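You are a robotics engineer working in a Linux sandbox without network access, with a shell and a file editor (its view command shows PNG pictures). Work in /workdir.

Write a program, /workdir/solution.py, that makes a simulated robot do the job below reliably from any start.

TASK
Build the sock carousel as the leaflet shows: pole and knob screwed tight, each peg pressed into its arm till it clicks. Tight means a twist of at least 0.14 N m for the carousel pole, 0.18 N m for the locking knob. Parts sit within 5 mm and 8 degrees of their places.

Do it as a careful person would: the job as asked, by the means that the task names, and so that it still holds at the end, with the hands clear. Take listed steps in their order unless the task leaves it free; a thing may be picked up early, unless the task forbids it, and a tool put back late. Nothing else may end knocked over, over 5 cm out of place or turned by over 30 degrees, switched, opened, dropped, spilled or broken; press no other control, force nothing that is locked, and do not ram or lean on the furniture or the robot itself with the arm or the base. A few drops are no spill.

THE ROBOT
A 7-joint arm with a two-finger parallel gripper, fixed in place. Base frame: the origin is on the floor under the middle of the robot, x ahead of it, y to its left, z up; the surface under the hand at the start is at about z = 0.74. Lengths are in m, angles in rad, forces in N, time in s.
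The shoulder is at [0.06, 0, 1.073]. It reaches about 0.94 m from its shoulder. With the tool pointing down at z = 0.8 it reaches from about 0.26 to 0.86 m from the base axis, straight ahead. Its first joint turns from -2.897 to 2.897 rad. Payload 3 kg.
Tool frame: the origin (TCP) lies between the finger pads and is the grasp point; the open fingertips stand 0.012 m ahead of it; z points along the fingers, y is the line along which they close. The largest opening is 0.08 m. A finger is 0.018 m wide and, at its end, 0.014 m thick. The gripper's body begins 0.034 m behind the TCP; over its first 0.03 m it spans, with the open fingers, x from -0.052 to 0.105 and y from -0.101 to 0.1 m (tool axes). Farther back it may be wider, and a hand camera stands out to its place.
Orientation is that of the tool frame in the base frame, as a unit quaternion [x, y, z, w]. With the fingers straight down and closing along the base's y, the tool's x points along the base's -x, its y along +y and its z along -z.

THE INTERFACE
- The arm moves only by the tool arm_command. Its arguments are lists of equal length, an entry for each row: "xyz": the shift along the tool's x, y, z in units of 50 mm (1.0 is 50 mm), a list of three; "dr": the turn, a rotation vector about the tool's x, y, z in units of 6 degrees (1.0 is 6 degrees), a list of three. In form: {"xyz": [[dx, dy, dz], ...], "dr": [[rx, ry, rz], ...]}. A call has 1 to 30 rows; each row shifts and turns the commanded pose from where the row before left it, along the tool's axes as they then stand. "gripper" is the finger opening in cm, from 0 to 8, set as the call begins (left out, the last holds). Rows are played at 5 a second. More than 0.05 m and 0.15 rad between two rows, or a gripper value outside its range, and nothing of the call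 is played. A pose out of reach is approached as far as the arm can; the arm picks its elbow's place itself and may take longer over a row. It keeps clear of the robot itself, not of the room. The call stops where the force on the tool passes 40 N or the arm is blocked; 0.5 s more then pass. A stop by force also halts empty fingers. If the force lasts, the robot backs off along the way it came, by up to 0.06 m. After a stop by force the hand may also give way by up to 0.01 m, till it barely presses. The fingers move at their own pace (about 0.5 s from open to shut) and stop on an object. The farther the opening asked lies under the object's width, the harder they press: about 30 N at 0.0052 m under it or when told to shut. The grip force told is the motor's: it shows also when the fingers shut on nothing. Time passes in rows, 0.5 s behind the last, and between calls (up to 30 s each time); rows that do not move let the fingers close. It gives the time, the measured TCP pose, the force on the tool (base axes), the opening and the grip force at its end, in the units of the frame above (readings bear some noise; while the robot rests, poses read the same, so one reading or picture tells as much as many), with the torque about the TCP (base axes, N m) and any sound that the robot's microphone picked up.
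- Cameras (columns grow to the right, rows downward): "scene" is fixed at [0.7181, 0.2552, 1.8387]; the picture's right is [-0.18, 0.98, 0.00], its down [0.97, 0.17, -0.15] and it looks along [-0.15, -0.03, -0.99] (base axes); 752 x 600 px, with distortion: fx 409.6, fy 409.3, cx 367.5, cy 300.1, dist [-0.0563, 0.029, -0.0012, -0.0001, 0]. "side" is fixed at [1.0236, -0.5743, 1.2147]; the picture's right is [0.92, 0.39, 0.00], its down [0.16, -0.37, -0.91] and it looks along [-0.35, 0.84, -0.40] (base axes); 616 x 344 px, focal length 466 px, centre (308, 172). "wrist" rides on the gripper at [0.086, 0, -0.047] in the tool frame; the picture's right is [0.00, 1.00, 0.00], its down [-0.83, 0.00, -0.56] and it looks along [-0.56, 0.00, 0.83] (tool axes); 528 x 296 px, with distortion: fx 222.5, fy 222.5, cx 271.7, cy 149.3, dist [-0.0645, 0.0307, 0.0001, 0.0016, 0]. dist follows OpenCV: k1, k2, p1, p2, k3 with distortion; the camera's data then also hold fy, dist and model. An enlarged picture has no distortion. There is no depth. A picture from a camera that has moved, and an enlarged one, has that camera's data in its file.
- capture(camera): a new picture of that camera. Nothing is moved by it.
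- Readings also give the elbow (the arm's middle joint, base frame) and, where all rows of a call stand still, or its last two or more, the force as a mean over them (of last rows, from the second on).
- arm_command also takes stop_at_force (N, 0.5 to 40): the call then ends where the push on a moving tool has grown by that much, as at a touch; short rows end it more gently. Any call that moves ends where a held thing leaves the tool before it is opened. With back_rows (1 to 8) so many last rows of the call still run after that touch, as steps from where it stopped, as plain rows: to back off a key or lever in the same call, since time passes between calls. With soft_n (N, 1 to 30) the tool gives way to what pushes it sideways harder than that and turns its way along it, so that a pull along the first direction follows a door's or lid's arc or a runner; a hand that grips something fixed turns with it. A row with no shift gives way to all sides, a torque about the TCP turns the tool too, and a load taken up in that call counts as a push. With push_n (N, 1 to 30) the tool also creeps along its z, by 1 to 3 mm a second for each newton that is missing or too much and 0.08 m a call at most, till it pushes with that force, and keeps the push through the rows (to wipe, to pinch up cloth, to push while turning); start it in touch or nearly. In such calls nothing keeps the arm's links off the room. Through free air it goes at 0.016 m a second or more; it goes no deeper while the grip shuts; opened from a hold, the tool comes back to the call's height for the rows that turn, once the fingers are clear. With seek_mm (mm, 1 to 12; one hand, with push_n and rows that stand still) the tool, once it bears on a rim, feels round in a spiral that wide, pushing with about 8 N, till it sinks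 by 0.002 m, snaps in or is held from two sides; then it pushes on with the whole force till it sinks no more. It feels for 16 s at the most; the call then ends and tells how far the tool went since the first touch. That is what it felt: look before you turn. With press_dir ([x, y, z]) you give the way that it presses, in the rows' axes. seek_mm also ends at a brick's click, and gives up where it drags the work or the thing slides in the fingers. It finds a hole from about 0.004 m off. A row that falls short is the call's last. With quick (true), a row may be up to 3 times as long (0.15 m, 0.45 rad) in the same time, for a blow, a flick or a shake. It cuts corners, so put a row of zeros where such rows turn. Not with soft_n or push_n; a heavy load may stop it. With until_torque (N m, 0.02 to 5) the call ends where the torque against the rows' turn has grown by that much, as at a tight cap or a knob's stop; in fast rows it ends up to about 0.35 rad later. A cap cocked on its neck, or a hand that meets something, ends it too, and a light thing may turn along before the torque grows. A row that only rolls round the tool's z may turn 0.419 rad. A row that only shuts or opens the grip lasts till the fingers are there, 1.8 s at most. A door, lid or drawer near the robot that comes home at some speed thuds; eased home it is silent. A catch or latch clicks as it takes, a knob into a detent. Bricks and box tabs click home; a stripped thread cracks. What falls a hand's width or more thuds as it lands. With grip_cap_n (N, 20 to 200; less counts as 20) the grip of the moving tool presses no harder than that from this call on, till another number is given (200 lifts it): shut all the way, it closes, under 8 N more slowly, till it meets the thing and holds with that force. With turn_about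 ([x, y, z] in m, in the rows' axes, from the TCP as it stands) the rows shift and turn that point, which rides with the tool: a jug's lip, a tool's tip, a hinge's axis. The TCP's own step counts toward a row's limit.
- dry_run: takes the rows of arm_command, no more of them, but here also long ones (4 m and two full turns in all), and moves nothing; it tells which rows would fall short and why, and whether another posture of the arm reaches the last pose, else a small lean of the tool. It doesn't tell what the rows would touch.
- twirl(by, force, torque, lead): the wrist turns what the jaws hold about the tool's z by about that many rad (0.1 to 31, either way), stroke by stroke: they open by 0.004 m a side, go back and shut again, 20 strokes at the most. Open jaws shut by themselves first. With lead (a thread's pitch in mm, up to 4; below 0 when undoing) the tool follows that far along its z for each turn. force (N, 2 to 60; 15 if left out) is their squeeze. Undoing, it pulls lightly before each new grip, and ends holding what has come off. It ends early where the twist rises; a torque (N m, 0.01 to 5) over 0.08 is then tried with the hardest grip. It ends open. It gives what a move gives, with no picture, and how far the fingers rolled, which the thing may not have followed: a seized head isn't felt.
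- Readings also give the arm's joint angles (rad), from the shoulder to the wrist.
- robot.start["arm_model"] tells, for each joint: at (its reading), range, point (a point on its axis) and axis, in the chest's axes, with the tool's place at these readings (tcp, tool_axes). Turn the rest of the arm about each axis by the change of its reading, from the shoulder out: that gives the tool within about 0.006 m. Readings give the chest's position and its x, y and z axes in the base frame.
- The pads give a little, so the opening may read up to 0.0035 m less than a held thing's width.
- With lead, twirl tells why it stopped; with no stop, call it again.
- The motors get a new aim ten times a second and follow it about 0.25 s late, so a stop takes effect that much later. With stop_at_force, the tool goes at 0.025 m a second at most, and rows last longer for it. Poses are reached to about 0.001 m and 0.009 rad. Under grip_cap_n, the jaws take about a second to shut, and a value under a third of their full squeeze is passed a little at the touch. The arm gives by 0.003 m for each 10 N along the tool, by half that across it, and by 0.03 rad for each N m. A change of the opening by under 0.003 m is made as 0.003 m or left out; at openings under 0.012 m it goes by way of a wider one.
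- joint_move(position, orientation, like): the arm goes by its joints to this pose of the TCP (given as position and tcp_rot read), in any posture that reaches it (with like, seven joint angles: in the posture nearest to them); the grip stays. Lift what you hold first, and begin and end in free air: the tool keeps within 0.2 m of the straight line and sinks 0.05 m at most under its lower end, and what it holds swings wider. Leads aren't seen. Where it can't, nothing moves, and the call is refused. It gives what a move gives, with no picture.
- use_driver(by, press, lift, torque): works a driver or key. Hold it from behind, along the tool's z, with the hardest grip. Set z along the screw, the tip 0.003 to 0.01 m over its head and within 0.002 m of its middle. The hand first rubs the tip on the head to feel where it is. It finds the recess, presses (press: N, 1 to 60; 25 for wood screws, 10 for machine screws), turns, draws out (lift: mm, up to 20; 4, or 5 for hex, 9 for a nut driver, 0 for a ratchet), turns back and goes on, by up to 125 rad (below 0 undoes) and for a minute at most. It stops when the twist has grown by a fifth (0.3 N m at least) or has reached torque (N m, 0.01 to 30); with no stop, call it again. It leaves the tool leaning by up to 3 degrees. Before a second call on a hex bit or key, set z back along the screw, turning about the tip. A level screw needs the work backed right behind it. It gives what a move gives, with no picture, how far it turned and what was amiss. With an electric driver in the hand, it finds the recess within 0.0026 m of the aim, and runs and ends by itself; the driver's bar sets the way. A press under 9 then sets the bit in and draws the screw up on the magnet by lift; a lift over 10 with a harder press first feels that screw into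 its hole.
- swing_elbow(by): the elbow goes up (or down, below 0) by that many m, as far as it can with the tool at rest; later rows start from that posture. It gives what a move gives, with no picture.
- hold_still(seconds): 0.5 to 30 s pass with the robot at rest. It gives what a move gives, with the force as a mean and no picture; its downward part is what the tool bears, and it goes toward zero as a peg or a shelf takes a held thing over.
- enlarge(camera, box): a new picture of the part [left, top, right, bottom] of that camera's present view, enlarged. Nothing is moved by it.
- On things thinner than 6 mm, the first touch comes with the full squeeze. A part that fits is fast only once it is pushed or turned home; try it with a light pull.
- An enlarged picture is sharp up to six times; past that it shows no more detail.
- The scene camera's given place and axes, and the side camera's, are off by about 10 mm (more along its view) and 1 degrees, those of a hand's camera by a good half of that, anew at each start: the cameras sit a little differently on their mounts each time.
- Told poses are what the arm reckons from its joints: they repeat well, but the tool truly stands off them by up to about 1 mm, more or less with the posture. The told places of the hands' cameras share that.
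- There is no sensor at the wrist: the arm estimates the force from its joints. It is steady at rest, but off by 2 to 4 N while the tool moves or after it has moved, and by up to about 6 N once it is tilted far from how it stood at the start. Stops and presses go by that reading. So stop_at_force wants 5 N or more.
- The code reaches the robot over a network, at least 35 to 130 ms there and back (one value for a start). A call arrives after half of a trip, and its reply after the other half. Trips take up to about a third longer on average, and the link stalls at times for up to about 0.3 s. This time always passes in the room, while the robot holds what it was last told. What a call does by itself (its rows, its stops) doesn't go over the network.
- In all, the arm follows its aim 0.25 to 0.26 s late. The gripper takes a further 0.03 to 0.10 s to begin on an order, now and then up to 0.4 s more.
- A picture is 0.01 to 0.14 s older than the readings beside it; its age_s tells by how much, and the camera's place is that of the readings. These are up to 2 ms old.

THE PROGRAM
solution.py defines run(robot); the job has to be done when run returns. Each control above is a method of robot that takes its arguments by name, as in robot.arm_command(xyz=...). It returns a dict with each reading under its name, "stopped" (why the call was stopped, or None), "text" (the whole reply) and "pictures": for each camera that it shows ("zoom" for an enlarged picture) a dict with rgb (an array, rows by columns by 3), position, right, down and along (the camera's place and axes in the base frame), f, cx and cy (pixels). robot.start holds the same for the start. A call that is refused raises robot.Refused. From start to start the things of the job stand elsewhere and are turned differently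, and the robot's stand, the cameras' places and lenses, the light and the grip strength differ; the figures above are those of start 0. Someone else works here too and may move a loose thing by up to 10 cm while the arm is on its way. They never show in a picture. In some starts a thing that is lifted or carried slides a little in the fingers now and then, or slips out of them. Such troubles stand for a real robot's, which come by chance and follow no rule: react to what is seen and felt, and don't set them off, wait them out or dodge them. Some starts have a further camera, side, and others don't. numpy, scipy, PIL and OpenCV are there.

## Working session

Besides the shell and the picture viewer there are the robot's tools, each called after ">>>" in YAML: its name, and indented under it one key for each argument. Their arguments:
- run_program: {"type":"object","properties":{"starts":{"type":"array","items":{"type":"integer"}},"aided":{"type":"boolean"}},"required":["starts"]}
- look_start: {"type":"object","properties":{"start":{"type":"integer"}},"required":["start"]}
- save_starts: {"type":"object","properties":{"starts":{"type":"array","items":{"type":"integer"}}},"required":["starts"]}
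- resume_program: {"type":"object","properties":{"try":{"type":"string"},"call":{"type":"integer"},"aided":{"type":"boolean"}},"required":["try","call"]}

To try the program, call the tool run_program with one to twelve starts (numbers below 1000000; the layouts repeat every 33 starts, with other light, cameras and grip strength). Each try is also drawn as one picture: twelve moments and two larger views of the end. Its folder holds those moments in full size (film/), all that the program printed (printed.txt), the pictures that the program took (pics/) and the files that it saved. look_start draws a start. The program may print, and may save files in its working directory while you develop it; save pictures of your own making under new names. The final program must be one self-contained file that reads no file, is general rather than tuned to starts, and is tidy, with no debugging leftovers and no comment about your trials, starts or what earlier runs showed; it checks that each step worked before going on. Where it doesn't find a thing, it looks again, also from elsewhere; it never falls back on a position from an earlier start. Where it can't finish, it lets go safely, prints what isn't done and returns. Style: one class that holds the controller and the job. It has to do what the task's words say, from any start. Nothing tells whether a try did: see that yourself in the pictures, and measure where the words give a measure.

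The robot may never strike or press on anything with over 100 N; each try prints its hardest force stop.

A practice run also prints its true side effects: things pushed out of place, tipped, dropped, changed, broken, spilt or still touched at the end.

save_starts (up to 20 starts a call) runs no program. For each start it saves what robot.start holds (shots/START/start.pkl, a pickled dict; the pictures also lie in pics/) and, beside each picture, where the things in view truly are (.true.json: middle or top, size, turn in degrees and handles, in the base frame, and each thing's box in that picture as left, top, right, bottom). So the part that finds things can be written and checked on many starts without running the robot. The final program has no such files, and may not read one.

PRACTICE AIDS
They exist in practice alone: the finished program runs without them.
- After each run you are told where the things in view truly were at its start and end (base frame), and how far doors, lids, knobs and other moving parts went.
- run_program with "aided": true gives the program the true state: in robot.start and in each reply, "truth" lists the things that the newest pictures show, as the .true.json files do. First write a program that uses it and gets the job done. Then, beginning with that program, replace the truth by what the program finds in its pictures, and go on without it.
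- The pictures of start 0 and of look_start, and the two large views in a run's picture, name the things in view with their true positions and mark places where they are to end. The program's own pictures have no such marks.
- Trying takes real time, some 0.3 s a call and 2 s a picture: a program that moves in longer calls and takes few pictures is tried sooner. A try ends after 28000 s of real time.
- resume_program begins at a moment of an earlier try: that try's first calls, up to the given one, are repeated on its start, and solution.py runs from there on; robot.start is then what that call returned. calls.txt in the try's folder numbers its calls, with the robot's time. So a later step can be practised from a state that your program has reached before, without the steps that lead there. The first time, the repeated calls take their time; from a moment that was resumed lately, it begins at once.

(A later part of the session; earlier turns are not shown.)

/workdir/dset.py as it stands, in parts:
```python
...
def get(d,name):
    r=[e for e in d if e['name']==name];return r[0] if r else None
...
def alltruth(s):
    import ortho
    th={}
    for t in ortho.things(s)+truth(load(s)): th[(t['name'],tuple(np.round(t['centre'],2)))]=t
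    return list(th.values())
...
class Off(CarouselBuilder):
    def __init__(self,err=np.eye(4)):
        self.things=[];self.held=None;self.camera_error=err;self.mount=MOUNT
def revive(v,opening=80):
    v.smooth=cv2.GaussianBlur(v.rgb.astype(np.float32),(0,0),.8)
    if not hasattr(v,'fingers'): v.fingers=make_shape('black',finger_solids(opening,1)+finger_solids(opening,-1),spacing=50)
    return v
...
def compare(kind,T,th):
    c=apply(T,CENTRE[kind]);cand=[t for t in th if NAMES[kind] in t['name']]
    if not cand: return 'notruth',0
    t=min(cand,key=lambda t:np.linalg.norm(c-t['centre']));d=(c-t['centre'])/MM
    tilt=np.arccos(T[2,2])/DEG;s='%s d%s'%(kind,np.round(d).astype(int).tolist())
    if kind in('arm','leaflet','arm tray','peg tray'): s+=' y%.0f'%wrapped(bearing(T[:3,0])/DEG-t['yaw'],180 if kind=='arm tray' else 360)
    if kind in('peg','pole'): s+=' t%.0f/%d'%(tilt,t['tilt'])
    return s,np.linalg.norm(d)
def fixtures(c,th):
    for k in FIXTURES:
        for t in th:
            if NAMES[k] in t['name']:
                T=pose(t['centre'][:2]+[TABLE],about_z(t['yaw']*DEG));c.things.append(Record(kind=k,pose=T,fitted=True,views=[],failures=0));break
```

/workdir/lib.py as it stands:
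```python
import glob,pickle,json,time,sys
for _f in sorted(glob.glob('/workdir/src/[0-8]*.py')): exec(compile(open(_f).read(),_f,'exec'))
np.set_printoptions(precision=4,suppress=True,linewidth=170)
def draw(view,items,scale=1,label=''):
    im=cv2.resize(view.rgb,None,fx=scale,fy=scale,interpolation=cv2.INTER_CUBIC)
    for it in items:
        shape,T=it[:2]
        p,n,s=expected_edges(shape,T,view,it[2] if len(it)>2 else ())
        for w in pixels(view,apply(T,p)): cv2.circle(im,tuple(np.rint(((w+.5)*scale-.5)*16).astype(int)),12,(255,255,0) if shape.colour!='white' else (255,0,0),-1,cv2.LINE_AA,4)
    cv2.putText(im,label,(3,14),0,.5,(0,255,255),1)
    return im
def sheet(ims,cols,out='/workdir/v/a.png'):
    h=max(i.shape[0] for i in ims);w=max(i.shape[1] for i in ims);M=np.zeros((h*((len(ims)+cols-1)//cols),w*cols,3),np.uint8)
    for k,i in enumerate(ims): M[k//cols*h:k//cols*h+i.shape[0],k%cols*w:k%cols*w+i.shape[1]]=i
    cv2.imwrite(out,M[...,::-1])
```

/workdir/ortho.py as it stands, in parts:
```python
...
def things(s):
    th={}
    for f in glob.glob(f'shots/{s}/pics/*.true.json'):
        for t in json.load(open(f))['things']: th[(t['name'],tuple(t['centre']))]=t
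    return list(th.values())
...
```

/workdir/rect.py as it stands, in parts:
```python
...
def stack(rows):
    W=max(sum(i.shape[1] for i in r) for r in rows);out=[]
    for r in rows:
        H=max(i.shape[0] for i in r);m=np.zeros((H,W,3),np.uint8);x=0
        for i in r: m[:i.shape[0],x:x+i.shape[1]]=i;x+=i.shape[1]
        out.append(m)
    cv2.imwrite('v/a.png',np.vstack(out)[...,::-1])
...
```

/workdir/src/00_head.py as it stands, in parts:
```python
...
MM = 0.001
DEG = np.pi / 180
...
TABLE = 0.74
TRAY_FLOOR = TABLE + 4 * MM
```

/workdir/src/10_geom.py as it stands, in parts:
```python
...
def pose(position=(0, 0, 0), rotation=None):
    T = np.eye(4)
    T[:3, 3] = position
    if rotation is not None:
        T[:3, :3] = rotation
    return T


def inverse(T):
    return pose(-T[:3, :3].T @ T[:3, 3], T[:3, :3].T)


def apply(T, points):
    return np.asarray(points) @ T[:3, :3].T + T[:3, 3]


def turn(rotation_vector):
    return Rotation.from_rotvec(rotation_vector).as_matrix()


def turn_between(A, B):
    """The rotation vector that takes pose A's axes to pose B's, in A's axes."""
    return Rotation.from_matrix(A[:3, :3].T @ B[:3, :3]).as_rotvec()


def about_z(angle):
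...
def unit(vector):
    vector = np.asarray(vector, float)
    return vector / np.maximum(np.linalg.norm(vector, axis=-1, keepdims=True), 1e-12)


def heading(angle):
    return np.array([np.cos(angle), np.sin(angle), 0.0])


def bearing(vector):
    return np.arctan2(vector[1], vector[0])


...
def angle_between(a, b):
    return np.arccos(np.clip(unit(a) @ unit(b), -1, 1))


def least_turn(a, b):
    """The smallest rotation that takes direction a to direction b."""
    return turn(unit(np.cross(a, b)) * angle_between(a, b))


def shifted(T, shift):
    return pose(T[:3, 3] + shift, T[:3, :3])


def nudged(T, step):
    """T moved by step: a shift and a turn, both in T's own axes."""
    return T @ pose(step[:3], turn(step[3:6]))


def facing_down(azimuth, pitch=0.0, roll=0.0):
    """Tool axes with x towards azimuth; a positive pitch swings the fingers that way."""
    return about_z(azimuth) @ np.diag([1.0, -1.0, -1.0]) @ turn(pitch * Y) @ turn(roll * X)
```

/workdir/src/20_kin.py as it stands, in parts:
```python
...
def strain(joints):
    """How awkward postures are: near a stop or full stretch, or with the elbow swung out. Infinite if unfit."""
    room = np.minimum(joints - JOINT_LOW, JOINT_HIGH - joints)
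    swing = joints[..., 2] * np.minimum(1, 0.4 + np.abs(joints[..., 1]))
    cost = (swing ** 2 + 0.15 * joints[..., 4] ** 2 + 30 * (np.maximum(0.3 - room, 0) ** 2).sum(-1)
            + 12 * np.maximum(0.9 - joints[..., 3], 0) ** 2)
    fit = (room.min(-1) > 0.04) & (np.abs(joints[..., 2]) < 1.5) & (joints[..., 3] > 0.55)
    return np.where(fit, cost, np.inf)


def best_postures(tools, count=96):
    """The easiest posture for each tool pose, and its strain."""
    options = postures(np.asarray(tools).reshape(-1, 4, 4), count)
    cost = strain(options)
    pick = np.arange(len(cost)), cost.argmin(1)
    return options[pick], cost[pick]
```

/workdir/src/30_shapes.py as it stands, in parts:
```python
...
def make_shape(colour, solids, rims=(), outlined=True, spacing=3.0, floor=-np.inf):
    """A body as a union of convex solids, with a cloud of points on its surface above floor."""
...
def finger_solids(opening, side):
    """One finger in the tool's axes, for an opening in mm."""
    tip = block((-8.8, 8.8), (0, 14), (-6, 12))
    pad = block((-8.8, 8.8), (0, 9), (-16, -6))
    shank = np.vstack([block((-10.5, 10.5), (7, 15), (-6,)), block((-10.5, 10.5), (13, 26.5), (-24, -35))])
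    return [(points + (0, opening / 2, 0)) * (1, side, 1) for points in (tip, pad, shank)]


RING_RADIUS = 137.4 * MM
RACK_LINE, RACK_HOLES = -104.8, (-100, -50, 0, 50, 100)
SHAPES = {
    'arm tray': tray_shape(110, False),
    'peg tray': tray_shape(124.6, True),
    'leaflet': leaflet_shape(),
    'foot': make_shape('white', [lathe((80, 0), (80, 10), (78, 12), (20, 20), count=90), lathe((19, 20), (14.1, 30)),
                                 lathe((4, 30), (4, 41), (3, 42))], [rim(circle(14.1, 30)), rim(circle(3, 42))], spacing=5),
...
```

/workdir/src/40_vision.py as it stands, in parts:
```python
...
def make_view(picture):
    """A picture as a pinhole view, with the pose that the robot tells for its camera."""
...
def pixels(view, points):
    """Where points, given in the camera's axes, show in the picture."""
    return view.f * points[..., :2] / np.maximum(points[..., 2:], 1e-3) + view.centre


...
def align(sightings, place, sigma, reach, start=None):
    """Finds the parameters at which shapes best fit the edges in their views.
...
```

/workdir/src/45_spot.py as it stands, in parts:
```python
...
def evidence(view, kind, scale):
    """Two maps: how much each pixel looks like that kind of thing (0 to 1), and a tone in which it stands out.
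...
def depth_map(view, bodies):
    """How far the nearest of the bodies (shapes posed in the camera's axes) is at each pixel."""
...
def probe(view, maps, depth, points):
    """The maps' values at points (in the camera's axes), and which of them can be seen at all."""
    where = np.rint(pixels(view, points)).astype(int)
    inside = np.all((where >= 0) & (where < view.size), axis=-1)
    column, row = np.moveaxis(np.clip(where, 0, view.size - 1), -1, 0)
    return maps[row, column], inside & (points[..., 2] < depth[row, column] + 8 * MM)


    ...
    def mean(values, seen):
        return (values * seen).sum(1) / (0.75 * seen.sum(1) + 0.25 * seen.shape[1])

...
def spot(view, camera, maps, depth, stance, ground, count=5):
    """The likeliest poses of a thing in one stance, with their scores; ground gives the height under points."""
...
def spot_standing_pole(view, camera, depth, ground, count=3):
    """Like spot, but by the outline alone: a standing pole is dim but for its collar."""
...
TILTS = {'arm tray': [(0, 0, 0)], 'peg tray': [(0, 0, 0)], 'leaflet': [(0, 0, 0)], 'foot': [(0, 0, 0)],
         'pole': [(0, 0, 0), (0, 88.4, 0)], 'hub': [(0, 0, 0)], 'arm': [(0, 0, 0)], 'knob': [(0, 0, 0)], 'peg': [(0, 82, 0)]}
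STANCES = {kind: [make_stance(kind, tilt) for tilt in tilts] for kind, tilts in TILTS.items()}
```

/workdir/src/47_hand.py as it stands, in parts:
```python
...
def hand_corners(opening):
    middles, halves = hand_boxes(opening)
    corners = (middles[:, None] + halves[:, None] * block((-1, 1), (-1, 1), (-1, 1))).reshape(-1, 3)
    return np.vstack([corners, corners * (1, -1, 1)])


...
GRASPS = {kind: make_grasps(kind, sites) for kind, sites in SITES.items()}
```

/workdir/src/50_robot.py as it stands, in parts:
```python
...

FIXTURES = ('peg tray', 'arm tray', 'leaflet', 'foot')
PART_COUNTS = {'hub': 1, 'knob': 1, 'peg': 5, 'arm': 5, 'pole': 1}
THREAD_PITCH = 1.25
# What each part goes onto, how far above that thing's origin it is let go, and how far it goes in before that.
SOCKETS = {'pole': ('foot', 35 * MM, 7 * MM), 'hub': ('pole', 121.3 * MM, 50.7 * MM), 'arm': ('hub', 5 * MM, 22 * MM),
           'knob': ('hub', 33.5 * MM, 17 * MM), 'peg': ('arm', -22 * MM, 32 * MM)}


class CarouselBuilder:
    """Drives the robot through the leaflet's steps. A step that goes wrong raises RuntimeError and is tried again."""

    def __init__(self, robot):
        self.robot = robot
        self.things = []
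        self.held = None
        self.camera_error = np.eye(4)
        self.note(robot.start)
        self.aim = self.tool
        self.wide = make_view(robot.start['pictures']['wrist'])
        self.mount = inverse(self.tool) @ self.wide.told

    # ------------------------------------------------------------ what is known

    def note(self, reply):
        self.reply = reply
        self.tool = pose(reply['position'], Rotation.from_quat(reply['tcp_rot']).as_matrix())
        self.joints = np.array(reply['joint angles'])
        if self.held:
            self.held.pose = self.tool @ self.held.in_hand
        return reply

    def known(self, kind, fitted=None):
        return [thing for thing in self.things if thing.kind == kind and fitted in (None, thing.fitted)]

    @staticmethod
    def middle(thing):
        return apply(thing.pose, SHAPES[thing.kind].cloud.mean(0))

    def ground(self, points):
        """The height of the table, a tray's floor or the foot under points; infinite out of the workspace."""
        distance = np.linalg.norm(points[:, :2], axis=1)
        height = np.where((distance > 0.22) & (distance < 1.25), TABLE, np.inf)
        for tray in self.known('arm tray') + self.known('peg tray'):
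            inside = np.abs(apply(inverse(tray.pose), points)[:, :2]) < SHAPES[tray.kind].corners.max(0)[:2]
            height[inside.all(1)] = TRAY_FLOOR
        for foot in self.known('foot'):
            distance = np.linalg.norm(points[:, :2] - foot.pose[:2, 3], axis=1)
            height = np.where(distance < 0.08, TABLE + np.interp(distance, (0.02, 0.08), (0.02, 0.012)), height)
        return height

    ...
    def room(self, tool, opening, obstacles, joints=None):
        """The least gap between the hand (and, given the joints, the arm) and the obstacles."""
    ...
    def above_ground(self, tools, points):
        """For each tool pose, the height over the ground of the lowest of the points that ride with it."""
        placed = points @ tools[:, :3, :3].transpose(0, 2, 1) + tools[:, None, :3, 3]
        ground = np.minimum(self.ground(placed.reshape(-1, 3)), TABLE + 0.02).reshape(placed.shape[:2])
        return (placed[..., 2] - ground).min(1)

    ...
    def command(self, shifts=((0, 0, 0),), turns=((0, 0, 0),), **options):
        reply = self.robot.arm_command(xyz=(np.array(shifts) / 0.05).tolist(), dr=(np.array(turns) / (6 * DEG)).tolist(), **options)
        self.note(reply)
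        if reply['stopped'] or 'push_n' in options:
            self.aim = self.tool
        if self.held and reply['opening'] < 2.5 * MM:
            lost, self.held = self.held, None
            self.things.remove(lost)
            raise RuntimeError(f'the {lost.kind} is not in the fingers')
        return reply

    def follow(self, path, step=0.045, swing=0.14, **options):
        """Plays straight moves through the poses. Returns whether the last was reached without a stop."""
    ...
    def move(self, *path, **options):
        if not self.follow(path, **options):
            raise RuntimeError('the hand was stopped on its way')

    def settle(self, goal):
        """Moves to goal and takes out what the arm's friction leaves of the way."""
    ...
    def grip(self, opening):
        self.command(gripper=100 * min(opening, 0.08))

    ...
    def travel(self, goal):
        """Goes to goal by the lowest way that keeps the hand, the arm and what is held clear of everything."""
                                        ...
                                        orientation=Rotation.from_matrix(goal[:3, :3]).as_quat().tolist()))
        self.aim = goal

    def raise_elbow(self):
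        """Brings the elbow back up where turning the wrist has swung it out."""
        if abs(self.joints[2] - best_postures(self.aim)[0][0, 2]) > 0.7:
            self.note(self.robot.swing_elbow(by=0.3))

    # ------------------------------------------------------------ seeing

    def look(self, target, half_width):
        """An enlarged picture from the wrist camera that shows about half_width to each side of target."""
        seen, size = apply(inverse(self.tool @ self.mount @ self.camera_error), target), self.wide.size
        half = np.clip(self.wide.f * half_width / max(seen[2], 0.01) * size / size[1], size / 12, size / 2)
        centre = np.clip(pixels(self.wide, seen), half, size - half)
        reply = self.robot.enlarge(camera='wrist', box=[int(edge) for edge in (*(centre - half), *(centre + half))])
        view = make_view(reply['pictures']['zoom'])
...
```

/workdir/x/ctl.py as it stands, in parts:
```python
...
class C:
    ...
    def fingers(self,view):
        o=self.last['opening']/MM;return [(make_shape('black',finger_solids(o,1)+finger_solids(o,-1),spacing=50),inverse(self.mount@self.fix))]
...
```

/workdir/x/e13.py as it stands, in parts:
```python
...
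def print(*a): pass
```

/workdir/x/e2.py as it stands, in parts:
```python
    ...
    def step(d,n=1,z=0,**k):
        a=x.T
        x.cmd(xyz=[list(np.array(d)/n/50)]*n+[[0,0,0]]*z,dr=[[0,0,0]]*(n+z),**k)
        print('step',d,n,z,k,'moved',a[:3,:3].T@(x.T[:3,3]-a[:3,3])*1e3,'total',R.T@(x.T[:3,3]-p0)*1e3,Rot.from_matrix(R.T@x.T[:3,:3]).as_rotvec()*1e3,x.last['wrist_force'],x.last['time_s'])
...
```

```bash
cd /workdir; python - <<'E'
p='src/50_robot.py';s=open(p).read()
a=s.index("    # ------------------------------------------------------------ seeing")
s=s[:a].rstrip()+"\n"
a=s.index("FIXTURES =");b=s.index("    def ground(")
s=s[:a]+'''FIXTURES = ('peg tray', 'arm tray', 'leaflet', 'foot')
PART_COUNTS = {'pole': 1, 'hub': 1, 'arm': 5, 'knob': 1, 'peg': 5}
SEARCH_ORDER = ('hub', 'knob', 'peg', 'arm', 'pole')
THREAD_PITCH = 1.25
# How each part goes on: onto what, where it is let go in that thing's axes, how far it goes in before that,
# the point of it that goes in first, and in how many turns about its axis it may stand.
JOINS = {kind: Record(base=base, seat=np.array(seat) * MM, depth=depth * MM, nose=np.array(nose) * MM, spins=spins)
         for kind, base, seat, depth, nose, spins in (
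             ('pole', 'foot', (0, 0, 35), 7, (0, 0, 0), 24), ('hub', 'pole', (0, 0, 121.3), 50.7, (0, 0, 0), 5),
             ('arm', 'hub', (0, 0, 5), 22, (20, 0, 0), 1), ('knob', 'hub', (0, 0, 33.5), 17.2, (0, 0, 0), 24),
             ('peg', 'arm', (RING_RADIUS / MM, 0, -22), 32, (0, 0, 0), 24))}


class CarouselBuilder:
    """Drives the robot through the leaflet's steps. A step that goes wrong raises RuntimeError and is tried again."""

    def __init__(self, robot):
        self.robot = robot
        self.things = []
        self.sockets = []
        self.held = None
        self.clicks = 0
        self.searches = 0
        self.last_seen = None
        self.camera_error = np.eye(4)
        self.note(robot.start)
        self.aim = self.tool
        self.wide = make_view(robot.start['pictures']['wrist'])
        self.mount = inverse(self.tool) @ self.wide.told

    # ------------------------------------------------------------ what is known

    def note(self, reply):
        self.reply = reply
        self.tool = pose(reply['position'], Rotation.from_quat(reply['tcp_rot']).as_matrix())
        self.joints = np.array(reply['joint angles'])
        self.clicks += any('snap' in line or 'click' in line for line in reply['text'].splitlines() if 'heard' in line)
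        if self.held:
            self.held.pose = self.tool @ self.held.in_hand
        return reply

    def known(self, kind, attached=None):
        return [thing for thing in self.things if thing.kind == kind and attached in (None, thing.attached)]

    def others(self, *things):
        return [other for other in self.things if not any(other is thing for thing in things)]

    def carousel(self):
        return [thing for thing in self.things if thing.attached]

    def forget(self, thing):
        self.things = self.others(thing)
        self.last_seen = self.middle(thing)

    @staticmethod
    def middle(thing):
        return apply(thing.pose, SHAPES[thing.kind].cloud.mean(0))

'''+s[b:]
s=s.replace("""            self.things.remove(lost)
""","""            self.forget(lost)
""")
open(p,'w').write(s)
p='src/20_kin.py';s=open(p).read()
s=s.replace("""            + 12 * np.maximum(0.9 - joints[..., 3], 0) ** 2)
    fit = (room.min(-1) > 0.04) & (np.abs(joints[..., 2]) < 1.5) & (joints[..., 3] > 0.55)""","""            + 12 * np.maximum(0.9 - joints[..., 3], 0) ** 2 + 3 * np.minimum(joints[..., 1] + 0.3, 0) ** 2)
    fit = (room.min(-1) > 0.04) & (np.abs(joints[..., [2, 4]]) < (1.5, 1.9)).all(-1) & (joints[..., 3] > 0.55)""")
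open(p,'w').write(s)
p='src/45_spot.py';s=open(p).read()
s=s.replace("""'pole': [(0, 0, 0), (0, 88.4, 0)]""","""'pole': [(0, 88.4, 0)]""")
open(p,'w').write(s)
p='lib.py';s=open(p).read()
s=s.replace("for _f in sorted(glob.glob('/workdir/src/[0-8]*.py')): exec(compile(open(_f).read(),_f,'exec'))","open('/tmp/all.py','w').write(_s:=''.join(open(_f).read() for _f in sorted(glob.glob('/workdir/src/[0-8]*.py'))));exec(compile(_s,'/tmp/all.py','exec'))")
open(p,'w').write(s)
E
cat > src/55_see.py <<'E'

    # ------------------------------------------------------------ seeing

    def look(self, target, half_width):
        """An enlarged picture from the wrist camera that shows about half_width to each side of target."""
        seen, size = apply(inverse(self.tool @ self.mount @ self.camera_error), target), self.wide.size
        half = np.clip(self.wide.f * half_width / max(seen[2], 0.01) * size / size[1], size / 12, size / 2)
        centre = np.clip(pixels(self.wide, seen), half, size - half)
        reply = self.robot.enlarge(camera='wrist', box=[int(edge) for edge in (*(centre - half), *(centre + half))])
        view = make_view(reply['pictures']['zoom'])
        opening = self.reply['opening'] / MM
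        view.fingers = make_shape('black', finger_solids(opening, 1) + finger_solids(opening, -1), spacing=50)
        return view

    def camera(self, view):
        return view.told @ self.camera_error

    def bodies(self, view, things):
        """The fingers and the things as shapes posed in the camera's axes."""
        into = inverse(self.camera(view))
        return [(view.fingers, inverse(self.mount @ self.camera_error))] + [(SHAPES[t.kind], into @ t.pose) for t in things]

    def view_from(self, target, distance, direction=-Z):
        """Takes the camera to where it sees target from about that distance and along about that direction."""
        sight, tools, costs = self.mount[:3, :3] @ unit((0, -0.08, 1)), [], []
        for azimuth, pitch, part in itertools.product(np.arange(0, 360, 20) * DEG, np.arange(-10, 65, 10) * DEG, (1, 0.85, 1.2)):
            axes = facing_down(azimuth, pitch)
            tools.append(pose(target - axes @ (part * distance * sight + self.mount[:3, 3]), axes))
            costs.append(3 * angle_between(axes @ sight, direction) ** 2 + 0.3 * (part != 1)
                         + 0.08 * np.linalg.norm(turn_between(self.aim, tools[-1])) ** 2)
        joints, strains = best_postures(tools, 48)
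        costs, obstacles = 2 * strains + costs, self.obstacles()
        costs[self.above_ground(np.array(tools), hand_corners(0.08)) < 0.04] = np.inf
        for k in np.argsort(costs)[:np.isfinite(costs).sum()]:
            if self.room(tools[k], self.reply['opening'], obstacles, joints[k]) > 0.02:
                return self.travel(tools[k])
        raise RuntimeError('there is no place to look from')

    def fit(self, things, views, shift, tilt, spin, reach, frame=None):
        """The motion that lays things on their edges: about shift mm, and tilt and spin degrees in frame's axes."""
        frame = pose(self.middle(things[0])) if frame is None else frame
        pairs = list(itertools.product(things, views))
        chains = [(inverse(self.camera(view)), inverse(frame) @ thing.pose) for thing, view in pairs]
        result = align([(SHAPES[thing.kind], view, self.bodies(view, self.others(thing))) for thing, view in pairs],
                       lambda x: [into @ nudged(frame, x) @ rest for into, rest in chains],
                       [*np.broadcast_to(shift, 3) * MM, *np.broadcast_to(tilt, 2) * DEG, spin * DEG], reach * MM)
        result.motion = nudged(frame, result.values) @ inverse(frame)
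        return result

    def fit_resting(self, thing, views, slack):
        """Refits a thing that stands or lies somewhere and is known to about slack mm."""
        lying = thing.pose[2, 2] < 0.9
        if thing.kind in FIXTURES:
            result = self.fit([thing], views, (slack, slack, 0.1), 0.01, 0.01 if thing.kind == 'foot' else 0.4 * slack, 2 * slack)
        elif lying:
            result = self.fit([thing], views, (slack, slack, 3), 3 if thing.kind == 'pole' else 7, 2 * slack, 1.5 * slack)
        else:
            spin = {'hub': 25, 'arm': slack, 'peg': 30}.get(thing.kind, 0.01)
            result = self.fit([thing], views, (slack, slack, 1), 1, spin, 1.5 * slack)
        thing.pose = result.motion @ thing.pose
        if lying and thing.kind in ('pole', 'peg'):
            axis = thing.pose[:3, 2]
            thing.pose = pose(thing.pose[:3, 3], about_z(bearing(axis)) @ turn(angle_between(axis, Z) * Y))
        return result

    def support(self, view, thing, sign, depth):
        """Which share of a thing is in sight, and how much of that has its colour."""
        stance = STANCES[thing.kind][0]
        points = apply(inverse(self.camera(view)) @ thing.pose @ inverse(stance.rest), stance.inner)
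        found, seen = probe(view, sign, depth, points)
        return seen.mean(), 1.0 if thing.kind == 'pole' else found[seen, 0].sum() / max(seen.sum(), 1)

    def observe(self, view, kinds=SEARCH_ORDER):
        """Refits the loose things of these kinds that the view shows, forgets those that are gone and adds new ones."""
        camera = self.camera(view)
        scale = view.f * max(-camera[2, 2], 0.4) / (camera[2, 3] - TABLE)
        signs = {kind: evidence(view, kind, min(scale, 3000)) for kind in kinds}
        sought = [thing for thing in self.things if thing.kind in kinds and not thing.attached and thing is not self.held]
        depth = depth_map(view, self.bodies(view, self.others(*sought)))
        for thing in sought:
            if self.support(view, thing, signs[thing.kind], depth)[0] > 0.45 and not self.confirm(view, thing, signs[thing.kind], depth):
                self.forget(thing)
            else:
                depth = self.covered(view, depth, thing)
        for kind in kinds:
            while len(self.known(kind)) < PART_COUNTS.get(kind, 1):
                alike = [other for other in kinds if other == kind or 'tray' in kind and 'tray' in other and not self.known(other)]
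                thing = self.discover(view, alike, signs, depth)
                if not thing:
                    break
                self.things.append(thing)
                depth = self.covered(view, depth, thing)

    def confirm(self, view, thing, sign, depth):
        """Refits a thing to a new view, and to its last one too where they agree. Returns whether it is there."""
        before = thing.pose
        alone = self.fit_resting(thing, [view], 4)
        if alone.count < 15:
            thing.pose = before
            return True
        if alone.match < 0.55 or self.support(view, thing, sign, depth)[1] < 0.45:
            return False
        single = thing.pose
        if self.fit_resting(thing, [thing.view, view], 2).matches[1] < alone.match - 0.1:
            thing.pose = single
        thing.view = view
        return True

    def covered(self, view, depth, thing):
        """The depth map with the thing's own pixels set so that they count for nothing else."""
        own = depth_map(view, self.bodies(view, [thing])[1:])
        return np.where(own < np.minimum(depth + 0.02, 9), 0, depth)

    def discover(self, view, kinds, signs, depth):
        """The thing of one of these kinds that best explains what is left unexplained in the view, if any does."""
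        camera, guesses, best = self.camera(view), [], None
        for kind in kinds:
            for stance in STANCES[kind]:
                guesses += [(score, kind, T) for score, T in spot(view, camera, signs[kind], depth, stance, self.ground)]
        if 'pole' in kinds:
            guesses += [(score, 'pole', T) for score, T in spot_standing_pole(view, camera, depth, self.ground)]
        for tray in self.known('peg tray') if 'peg' in kinds else ():
            for x in RACK_HOLES:
                peg = Record(kind='peg', pose=tray.pose @ pose(np.array([x, RACK_LINE, 7]) * MM))
                share, coloured = self.support(view, peg, signs['peg'], depth)
                guesses.append((coloured * (share > 0.15), 'peg', peg.pose))
        guesses.sort(key=lambda guess: -guess[0])
        if guesses and guesses[0][1] == 'peg tray':
            guesses[1] = *guesses[0][:2], guesses[0][2] @ pose(rotation=about_z(np.pi))
        for score, kind, T in guesses[:5]:
            least_score, least_match, least_merit, least_share = PROOF[kind]
            if score < max(least_score, guesses[0][0] - 0.25):
                break
            thing = Record(kind=kind, pose=T, attached=False, view=view, failures=0)
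            result = self.fit_resting(thing, [view], 8 if kind in FIXTURES else 3)
            share, coloured = self.support(view, thing, signs[kind], depth)
            thing.merit = score + result.match
            sound = result.match > least_match and thing.merit > least_merit and share > least_share and coloured > 0.45
            if sound and result.count > 8 and (best is None or thing.merit > best.merit):
                best = thing
        return best

    def survey(self):
        """Finds the trays, the foot and the leaflet, calibrates the camera and looks over the parts."""
        self.things, angle = [], bearing(self.tool[:3, 3])
        self.move(shifted(self.aim, max(0, TABLE + 0.44 - self.aim[2, 3]) * Z))
        for offset in np.array([0, 0, -25, 25, -55, 55]) * DEG:
            for foot in self.known('foot'):
                angle = bearing(foot.pose[:3, 3])
            way = heading(np.clip(angle + offset, -85 * DEG, 85 * DEG))
            self.view_from(0.72 * way + TABLE * Z, 0.6, unit(0.6 * way - Z))
            self.observe(self.look(0.72 * way + TABLE * Z, 1), [kind for kind in FIXTURES if not self.known(kind)])
            if len(self.things) == len(FIXTURES):
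                break
        if not all(self.known(kind) for kind in ('foot', 'peg tray', 'arm tray')):
            raise RuntimeError('the foot and the trays were not all found')
        foot = self.known('foot')[0]
        self.calibrate(foot)
        for thing in self.others(foot):
            self.fit_resting(thing, [thing.view], 6)
        for kind in ('arm tray', 'peg tray'):
            tray = self.known(kind)[0]
            self.view_from(tray.pose[:3, 3], 0.38)
            view = self.look(tray.pose[:3, 3], 0.22)
            self.fit_resting(tray, [view], 4)
            for leaflet in self.known('leaflet'):
                self.fit_resting(leaflet, [leaflet.view, view], 3)
            self.observe(view)
        self.add_to_carousel(foot)

    def calibrate(self, foot):
        """Finds how the wrist camera truly sits, from views of the foot with the hand turned and raised differently."""
        centre, views = foot.pose[:3, 3], []
        for azimuth, height, aside in ((130, 0.19, 0.05), (130, 0.08, 0), (230, 0.08, 0), (230, 0.19, -0.05), (330, 0.19, 0), (330, 0.08, 0)):
            axes = facing_down(bearing(centre) + azimuth * DEG)
            self.travel(pose(centre + height * Z + aside * axes[:, 1], axes))
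            views.append(self.look(centre + 0.025 * Z, 0.48 * height))
        self.camera_error, values = np.eye(4), None
        for count, reach in ((1, 0.025), (6, 0.008), (6, 0.002)):
            result = align([(SHAPES['foot'], view, self.bodies(view, [])) for view in views[:count]],
                           lambda x: [inverse(nudged(view.told, x)) @ pose(centre + (x[6], x[7], 0)) for view in views[:count]],
                           [0.005] * 3 + [0.008] * 3 + [0.01] * 2, reach, values)
            values = result.values
        if result.matches.min() < 0.6:
            raise RuntimeError('the views of the foot do not agree')
        self.camera_error = nudged(np.eye(4), values)
        foot.pose = pose(centre + (values[6], values[7], 0))

    def search(self, kind):
        """Looks from one place after another until a loose part of that kind is known."""
        pegs, arms, foot = (self.known(name)[0].pose for name in ('peg tray', 'arm tray', 'foot'))
        places = [(pegs[:3, 3], unit(pegs[:3, :3] @ way)) for way in ((0, 1, -1.2), (0.6, -0.6, -1), (-0.6, -0.6, -1))]
        places += [(T[:3, 3], -Z) for T in (arms, foot, pegs)]
        places += [(foot[:3, 3] + 0.3 * heading(angle), -Z) for angle in np.arange(6) * np.pi / 3]
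        for _ in range(len(places) + 1):
            if self.known(kind, False):
                return
            if self.last_seen is None:
                target, direction = places[self.searches % len(places)]
                self.searches += 1
            else:
                target, direction = np.append(self.last_seen[:2], TABLE), -Z
            self.grip(0.08)
            try:
                self.view_from(target, 0.36, direction)
                self.observe(self.look(target, 0.24))
            finally:
                self.last_seen = None
        if not self.known(kind, False):
            raise RuntimeError(f'no {kind} is to be seen')
E
python - <<'E'
p='/workdir/src/45_spot.py';s=open(p).read()
s+='''# What it takes to believe in a thing: its likeness, the share of its edges found, their sum, the share of it in sight.
PROOF = {'arm tray': (0.6, 0.6, 1.45, 0.75), 'peg tray': (0.6, 0.6, 1.45, 0.75), 'leaflet': (0.6, 0.7, 1.5, 0.6),
         'foot': (0.88, 0.7, 1.65, 0.75), 'pole': (0.75, 0.78, 1.65, 0.6), 'hub': (0.5, 0.4, 1.2, 0.5),
         'arm': (0.6, 0.6, 1.45, 0.6), 'knob': (0.5, 0.5, 1.25, 0.4), 'peg': (0.45, 0.5, 1.2, 0.15)}
'''
open(p,'w').write(s)
E
cat > src/60_plan.py <<'E'

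    # ------------------------------------------------------------ planning

    def clearance(self, path, opening, obstacles, least, joints=None):
        """The hand's least gap along straight moves through the poses; the check ends where it falls under least."""
        gap = self.room(path[0], opening, obstacles, joints)
        for start, end in zip(path, path[1:]):
            way = end[:3, 3] - start[:3, 3]
            for part in np.linspace(0, 1, int(np.linalg.norm(way) / (9 * MM)) + 2)[1:]:
                if gap < least:
                    return gap
                gap = min(gap, self.room(shifted(end, (part - 1) * way), opening, obstacles))
        return gap

    def easiest(self, paths, opening, obstacles, extra=0.0):
        """Of paths (lists of tool poses) the one with the least strain and slant that is clear, and its cost."""
        paths = np.array(paths)
        joints, strains = best_postures(paths, 64)
        joints, tools = joints.reshape(*paths.shape[:2], 7), paths[:, 0]
        costs = strains.reshape(paths.shape[:2]).max(1) + awkwardness(tools) + extra
        costs[np.abs(np.diff(joints[..., 6], axis=1)).max(1, initial=0) > 1.5] = np.inf
        costs[self.above_ground(tools, hand_corners(opening)) < 0.5 * MM] = np.inf
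        best = np.inf, None
        for k in np.argsort(costs):
            if costs[k] >= best[0]:
                break
            gap = self.clearance(paths[k], opening, obstacles, MM, joints[k, 0])
            if gap >= MM and costs[k] + tightness(gap) < best[0]:
                best = costs[k] + tightness(gap), k
        return best

    def placing(self, kind, in_hand, opening, socket, obstacles):
        """The best way to bring a part that is held like that into the socket, or None."""
        join = JOINS[kind]
        seats = [self.seat(socket) @ pose(rotation=about_z(2 * np.pi * k / socket.spins)) for k in range(socket.spins)]
        tools = np.array(seats) @ inverse(in_hand)
        paths = [[shifted(T, (socket.depth + 15 * MM) * Z), T, nudged(T, (0, 0, -RETREAT, 0, 0, 0))] for T in tools]
        cost, k = self.easiest([[T, back, T, hover] for hover, T, back in paths], opening, obstacles)
        if k is None:
            return None
        nose = apply(inverse(self.mount) @ in_hand, [join.nose, join.nose - 10 * MM * Z])
        blind = np.any(np.abs(pixels(self.wide, nose) - self.wide.size / 2) > self.wide.size / 2 - 10)
        return Record(cost=cost + 1.5 * blind, socket=socket, tool=tools[k], seat=seats[k])

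    @staticmethod
    def seat(socket):
        """The pose in which a part is let go in the socket."""
        if socket.base is None:
            return socket.seat
        T = socket.base.pose @ socket.seat
        return pose(T[:3, 3], about_z(bearing(T[:3, 0])))

    def way_out(self, thing, tool, opening, joints, obstacles, overhead):
        """A clear path from a grasp up into the open, which also serves to get there, with its cost; or None."""
        if self.room(tool, opening, obstacles, joints) < 0.5 * MM:
            return None
        ahead = unit(np.cross(tool[:3, 1], Z))
        exits = [[0.06 * Z]]
        if not (thing.kind == 'peg' and thing.pose[2, 2] > 0.9):
            exits += [[-0.05 * tool[:3, 2], 0.03 * Z]] * int(tool[2, 2] < -0.5)
            exits += [[rise * Z, side * ahead, 0.05 * Z] for rise in (0.004, 0.012) for side in (0.04, -0.04, 0.07, -0.07)]
        load = apply(thing.pose, SHAPES[thing.kind].cloud[::3])
        for rank, steps in enumerate(exits):
            offsets = np.cumsum([np.zeros(3)] + steps, axis=0)
            swept = np.vstack([np.linspace(a, b, 12) for a, b in zip(offsets, offsets[1:])])
            path = [shifted(tool, offset) for offset in offsets]
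            if overhead.query(load + swept[:, None], distance_upper_bound=3 * MM)[0].min() < 3 * MM:
                continue
            gap = self.clearance(path, opening, obstacles, 0.5 * MM)
            if gap >= 0.5 * MM and np.isfinite(best_postures(path[-1], 64)[1][0]):
                return tightness(gap) + 0.4 * (rank > 0) + 0.6 * (len(steps) > 2), path
        return None

    def best_grasp(self, thing, sockets, neighbours, bound=np.inf):
        """The cheapest grasp under bound that takes the thing from among its neighbours to one of the sockets."""
        grasps = GRASPS[thing.kind]
        tools = thing.pose @ grasps.tools
        costs = grasps.costs + awkwardness(tools) + 0.4 * thing.failures
        costs += np.minimum(0.4, 5 * np.linalg.norm(tools[:, :2, 3] - self.aim[:2, 3], axis=1))
        costs += 0.06 * (3 - np.einsum('nij,ij->n', tools[:, :3, :3], self.aim[:3, :3]))
        for width in np.unique(grasps.widths):
            some = np.flatnonzero((grasps.widths == width) & (costs < bound))
            costs[some[self.above_ground(tools[some], hand_corners(width + 5 * MM)) < 0.7 * MM]] = np.inf
        usable = np.flatnonzero(costs < bound)
        if not len(usable):
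            return None
        joints, strains = best_postures(tools[usable], 64)
        costs = costs[usable] + strains
        around, others = self.obstacles([thing, *neighbours]), self.obstacles(neighbours)
        top = apply(thing.pose, SHAPES[thing.kind].corners)[:, 2].max()
        overhead = cKDTree(others.data[(others.data[:, 2] > top + 4 * MM) | (others.data[:, 2] == 0)])
        best, placings = None, {}
        for k in np.argsort(costs):
            if costs[k] >= bound:
                break
            tool, width, in_hand = tools[usable[k]], grasps.widths[usable[k]], inverse(grasps.tools[usable[k]])
            key = in_hand[:3, 2 if min(socket.spins for socket in sockets) > 5 else 0:].round(4).tobytes()
            if key not in placings:
                if self.room(tool, width + 5 * MM, around) < 0.5 * MM:
                    continue
                found = [self.placing(thing.kind, in_hand, width + RELEASE, socket, others) for socket in sockets]
                placings[key] = min(filter(None, found), key=lambda placing: placing.cost + placing.socket.cost, default=None)
            if not placings[key]:
                continue
            for spare, penalty in ((14 * MM, 0), (9 * MM, 0.25), (5 * MM, 0.7)):
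                cost, opening = costs[k] + placings[key].cost + placings[key].socket.cost + penalty, min(width + spare, 0.08)
                if cost >= bound or self.above_ground(tool[None], hand_corners(opening))[0] < 0.7 * MM:
                    continue
                way = self.way_out(thing, tool, opening, joints[k], around, overhead)
                if way and cost + way[0] < bound:
                    bound = cost + way[0]
                    best = Record(cost=bound, thing=thing, width=width, opening=opening, path=way[1],
                                  in_hand=in_hand, socket=placings[key].socket)
        return best

    def best_of(self, things, sockets, neighbours):
        best = None
        for thing in things:
            best = self.best_grasp(thing, sockets, [t for t in neighbours if t is not thing], best.cost if best else 12) or best
        return best

    def open_sockets(self, kind):
        """The sockets that wait for such a part, the farthest first."""
        waiting = [socket for socket in self.sockets if socket.kind == kind]
        return sorted(waiting, key=lambda socket: -np.linalg.norm(apply(self.seat(socket), 0.05 * X)[:2]))

    def resting_places(self, kind):
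        """Free places to put a part down on, turned so that a new grasp takes it to the carousel."""
        fixed = [thing for thing in self.things if thing.kind in ('foot', 'peg tray', 'arm tray')]
        outline = ConvexHull(np.vstack([apply(thing.pose, SHAPES[thing.kind].corners)[:, :2] for thing in fixed]))
        spots = np.stack(np.meshgrid(*np.linspace(outline.min_bound, outline.max_bound, 40).T, [TABLE]), -1).reshape(-1, 3)
        spots = spots[(spots[:, :2] @ outline.equations[:, :2].T + outline.equations[:, 2]).max(1) < -0.04]
        spots[:, 2] = self.ground(spots)
        spots = spots[spots[:, 2] <= TRAY_FLOOR]
        obstacles, places = self.obstacles(), []
        space = np.minimum(cKDTree(obstacles.data[:, :2]).query(spots[:, :2])[0], 0.1)
        worth = space - 0.1 * np.abs(np.linalg.norm(spots[:, :2], axis=1) - 0.62)
        for _ in range(3):
            spot_at = spots[worth.argmax()]
            worth[np.linalg.norm(spots - spot_at, axis=1) < 0.06] = -1
            for yaw in bearing(spot_at) + np.arange(0, 360, 30) * DEG:
                part = Record(kind=kind, pose=pose(spot_at, about_z(yaw)) @ STANCES[kind][0].rest, failures=0)
                if obstacles.query(apply(part.pose, SHAPES[kind].cloud))[0].min() < 8 * MM:
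                    continue
                plan = self.best_grasp(part, self.open_sockets(kind), self.others(self.held), 6)
                if plan:
                    places.append(Record(kind=kind, base=None, seat=shifted(part.pose, 1.5 * MM * Z), depth=0.03, spins=1, cost=plan.cost))
            if len(places) > 3:
                break
        return places

    def plan(self, kind):
        """Chooses a part and a grasp: one that leads straight to a socket, or else to a place for a new grasp."""
        self.search(kind)
        loose = self.known(kind, False)
        for socket in self.open_sockets(kind):
            plan = self.best_of(loose, [socket], self.things)
            if plan:
                return plan
        places = self.resting_places(kind)
        unyielding = [thing for thing in self.things if thing.attached or thing.kind != 'peg' or thing.pose[2, 2] > 0.9]
        for sockets, neighbours in ((places, self.things), (self.open_sockets(kind) + places, unyielding)):
            plan = sockets and self.best_of(loose, sockets, neighbours)
            if plan:
                return plan
        raise RuntimeError(f'no grasp reaches the {kind}')
E
cat >> src/47_hand.py <<'E'
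RELEASE, RETREAT = 10 * MM, 45 * MM


def awkwardness(tools):
    """A cost for tool poses that slant or whose jaws are not level. Infinite if unfit."""
    slant, lean = np.arccos(np.clip(-tools[:, 2, 2], -1, 1)), np.abs(tools[:, 2, 1])
    return np.where((slant < 95 * DEG) & (lean < 0.35), 0.5 * slant ** 2 + 8 * lean ** 2, np.inf)


def tightness(gap):
    return 0.15 * max(0, 5 - gap / MM)
E
cat > src/70_job.py <<'E'

    # ------------------------------------------------------------ handling parts

    def pick(self, kind):
        """Takes a part after a close look at it, and returns the socket that the grasp was chosen for."""
        view = None
        for _ in range(6):
            plan = self.plan(kind)
            thing, start = plan.thing, plan.path[-1]
            near = np.linalg.norm(start[:3, 3] - self.aim[:3, 3]) < 0.025 and np.linalg.norm(turn_between(start, self.aim)) < 25 * DEG
            if near and thing.view is view:
                break
            self.grip(plan.opening)
            self.travel(start)
            view = self.look(self.middle(thing), 0.1 if kind in ('pole', 'arm') else 0.055)
            self.observe(view, [kind])
        thing.failures += 1
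        self.move(start, gripper=100 * plan.opening)
        if not self.follow(plan.path[-2::-1], step=0.01, stop_at_force=9) and np.linalg.norm(self.tool[:3, 3] - plan.path[0][:3, 3]) > 3 * MM:
            self.follow(plan.path[1:])
            raise RuntimeError(f'the fingers met something on their way to the {kind}')
        self.grip(0)
        if not -5.5 * MM < self.reply['opening'] - plan.width < 4 * MM:
            self.grip(plan.opening)
            self.follow(plan.path[1:])
            raise RuntimeError(f'the fingers did not close on the {kind}')
        thing.in_hand = inverse(self.tool) @ thing.pose
        thing.in_hand[1, 3] = plan.in_hand[1, 3]
        thing.width, self.held = plan.width, thing
        self.move(*plan.path[1:], step=0.01, stop_at_force=15)
        return plan.socket

    def fit_held(self, view):
        """Measures how the held part sits in the fingers."""
        thing = self.held
        for shift, pivot, reach in (((1.5, 0.5, 1.5), 3, 3), ((6, 0.7, 6), 12, 12)):
            frame = self.tool @ pose(rotation=turn(90 * DEG * X))
            result = self.fit([thing], [view], np.array(shift)[[0, 2, 1]], (1, 1.5), pivot, reach, frame)
            if result.match > 0.6:
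                thing.pose = result.motion @ thing.pose
                thing.in_hand = inverse(self.tool) @ thing.pose
                return True
        return False

    def fit_base(self, base, view):
        """Measures where the part of the carousel is that takes the next part."""
        for slack in (1.5, 5):
            if base.kind == 'arm':
                result, moved = self.fit([base], [view], slack, 1.5, 1, 2 * slack, base.pose @ pose(RING_RADIUS * X)), [base]
            else:
                spin = 2 * slack if base.kind == 'hub' else 0.01
                result, moved = self.fit([base], [view], (slack, slack, 0.7), 0.01, spin, 2 * slack, base.pose), self.carousel()
            if result.match > 0.5:
                for thing in moved:
                    thing.pose = result.motion @ thing.pose
                return True
        return False

    def seated_tool(self, placing):
        """The tool's pose that puts the held part, as it now sits in the fingers, into its socket."""
        thing, seat = self.held, self.seat(placing.socket)
        if placing.socket.spins > 1:
            axes = placing.tool[:3, :3] @ thing.in_hand[:3, :3]
            seat = pose(seat[:3, 3], least_turn(axes[:, 2], Z) @ axes)
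        return seat @ inverse(thing.in_hand)

    def lower(self, goal, beyond):
        """Goes down to goal, and that far beyond, till the touch. Returns how high over goal it ends."""
        self.follow([shifted(goal, -beyond * Z)], step=0.005, stop_at_force=7)
        return self.tool[2, 3] - goal[2, 3]

    def insert(self, placing):
        """Lines the held part up with its socket by sight and lets it in, feeling for the hole if need be."""
        thing, socket = self.held, placing.socket
        join, beyond = JOINS[thing.kind], 0 if thing.kind == 'peg' else 3 * MM
        self.travel(shifted(placing.tool, (join.depth + 15 * MM) * Z))
        for gap in (8 * MM, 3 * MM):
            view = self.look(apply(thing.pose, join.nose), 0.06)
            if not self.fit_held(view):
                raise RuntimeError(f'the {thing.kind} is not seen in the fingers')
            if not self.fit_base(socket.base, view):
                self.locate_carousel()
                raise RuntimeError(f'the {socket.base.kind} is not seen under the {thing.kind}')
            goal = self.seated_tool(placing)
            self.settle(shifted(goal, (join.depth + gap) * Z))
        if self.lower(goal, beyond) > 3 * MM:
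            down = (self.aim[:3, :3].T @ -Z).tolist()
            self.command([(0, 0, 0)] * 2, [(0, 0, 0)] * 2, push_n=6, seek_mm=3, press_dir=down)
            goal[:2, 3] = self.tool[:2, 3]
            if self.lower(goal, beyond) > 3 * MM:
                self.follow([shifted(goal, (join.depth + 15 * MM) * Z)])
                raise RuntimeError(f'the {thing.kind} does not go in')

    def release(self):
        thing, self.held = self.held, None
        self.grip(thing.width + RELEASE)
        self.follow([nudged(self.tool, (0, 0, -RETREAT, 0, 0, 0))], step=0.02)
        return thing

    def put_down(self, placing):
        self.travel(shifted(placing.tool, placing.socket.depth * Z))
        self.fit_held(self.look(self.middle(self.held), 0.08))
        self.lower(self.seated_tool(placing), 0)
        self.release().failures = 0

    def attach(self, kind):
        """Brings one part of that kind into its socket, by way of a new grasp if need be, and returns it."""
        for _ in range(3):
            sockets = self.open_sockets(kind) if self.held else [self.pick(kind)]
            placing = self.first_placing(sockets) or self.first_placing(self.open_sockets(kind)) or self.first_placing(self.resting_places(kind))
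            if not placing:
                raise RuntimeError(f'there is nowhere to put the {kind}')
            if placing.socket.base is None:
                self.put_down(placing)
                continue
            self.insert(placing)
            thing = self.release()
            self.check_seated(thing, placing.socket)
            self.sockets = [socket for socket in self.sockets if socket is not placing.socket]
            self.add_to_carousel(thing)
            return thing
        raise RuntimeError(f'the {kind} could not be brought to the carousel')

    def first_placing(self, sockets):
        thing, obstacles = self.held, self.obstacles()
        return next(filter(None, (self.placing(thing.kind, thing.in_hand, thing.width + RELEASE, socket, obstacles) for socket in sockets)), None)

    def check_seated(self, thing, socket):
        """Looks whether the part that was let go has stayed in its socket."""
        seat = self.seat(socket)
        if thing.kind == 'arm':
            seat = seat @ pose(25 * MM * X, turn(3.5 * DEG * Y)) @ pose(-25 * MM * X)
        elif thing.kind == 'hub':
            seat = pose(seat[:3, 3], about_z(bearing(thing.pose[:3, 0])))
        elif thing.kind == 'peg':
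            seat = pose(seat[:3, 3] - 13.5 * MM * Z, thing.pose[:3, :3])
        else:
            seat = pose(seat[:3, 3])
        thing.pose = seat
        view = self.look(self.middle(thing), 0.07)
        result = self.fit([thing], [view], (1, 1, 6 if thing.kind == 'peg' else 1), 2 if thing.kind in ('arm', 'peg') else 0.3, 2, 6)
        if result.match < 0.45:
            self.forget(thing)
            raise RuntimeError(f'the {thing.kind} has not stayed in its place')
        thing.pose = result.motion @ thing.pose

    def add_to_carousel(self, base):
        """Counts the thing as part of the carousel and opens the sockets that it has."""
        base.attached = True
        for kind, join in JOINS.items():
            for k in range(5 if kind == 'arm' else 1) if join.base == base.kind else ():
                yaw = bearing(base.pose[:3, 3]) + HUB_YAW - bearing(base.pose[:3, 0]) if kind == 'hub' else k * 72 * DEG
                self.sockets.append(Record(kind=kind, base=base, seat=pose(join.seat, about_z(yaw)), depth=join.depth, spins=join.spins, cost=0))

    def locate_carousel(self):
        """Finds the carousel anew, for it may have been shifted or turned."""
        foot = self.known('foot')[0]
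        self.view_from(foot.pose[:3, 3] + 0.1 * Z, 0.36)
        view = self.look(foot.pose[:3, 3] + 0.1 * Z, 0.2)
        parts, best = self.carousel(), None
        poses, centre = [thing.pose for thing in parts], pose(foot.pose[:3, 3])
        for spin in np.arange(-30, 37, 12) * DEG if self.known('hub', True) else [0]:
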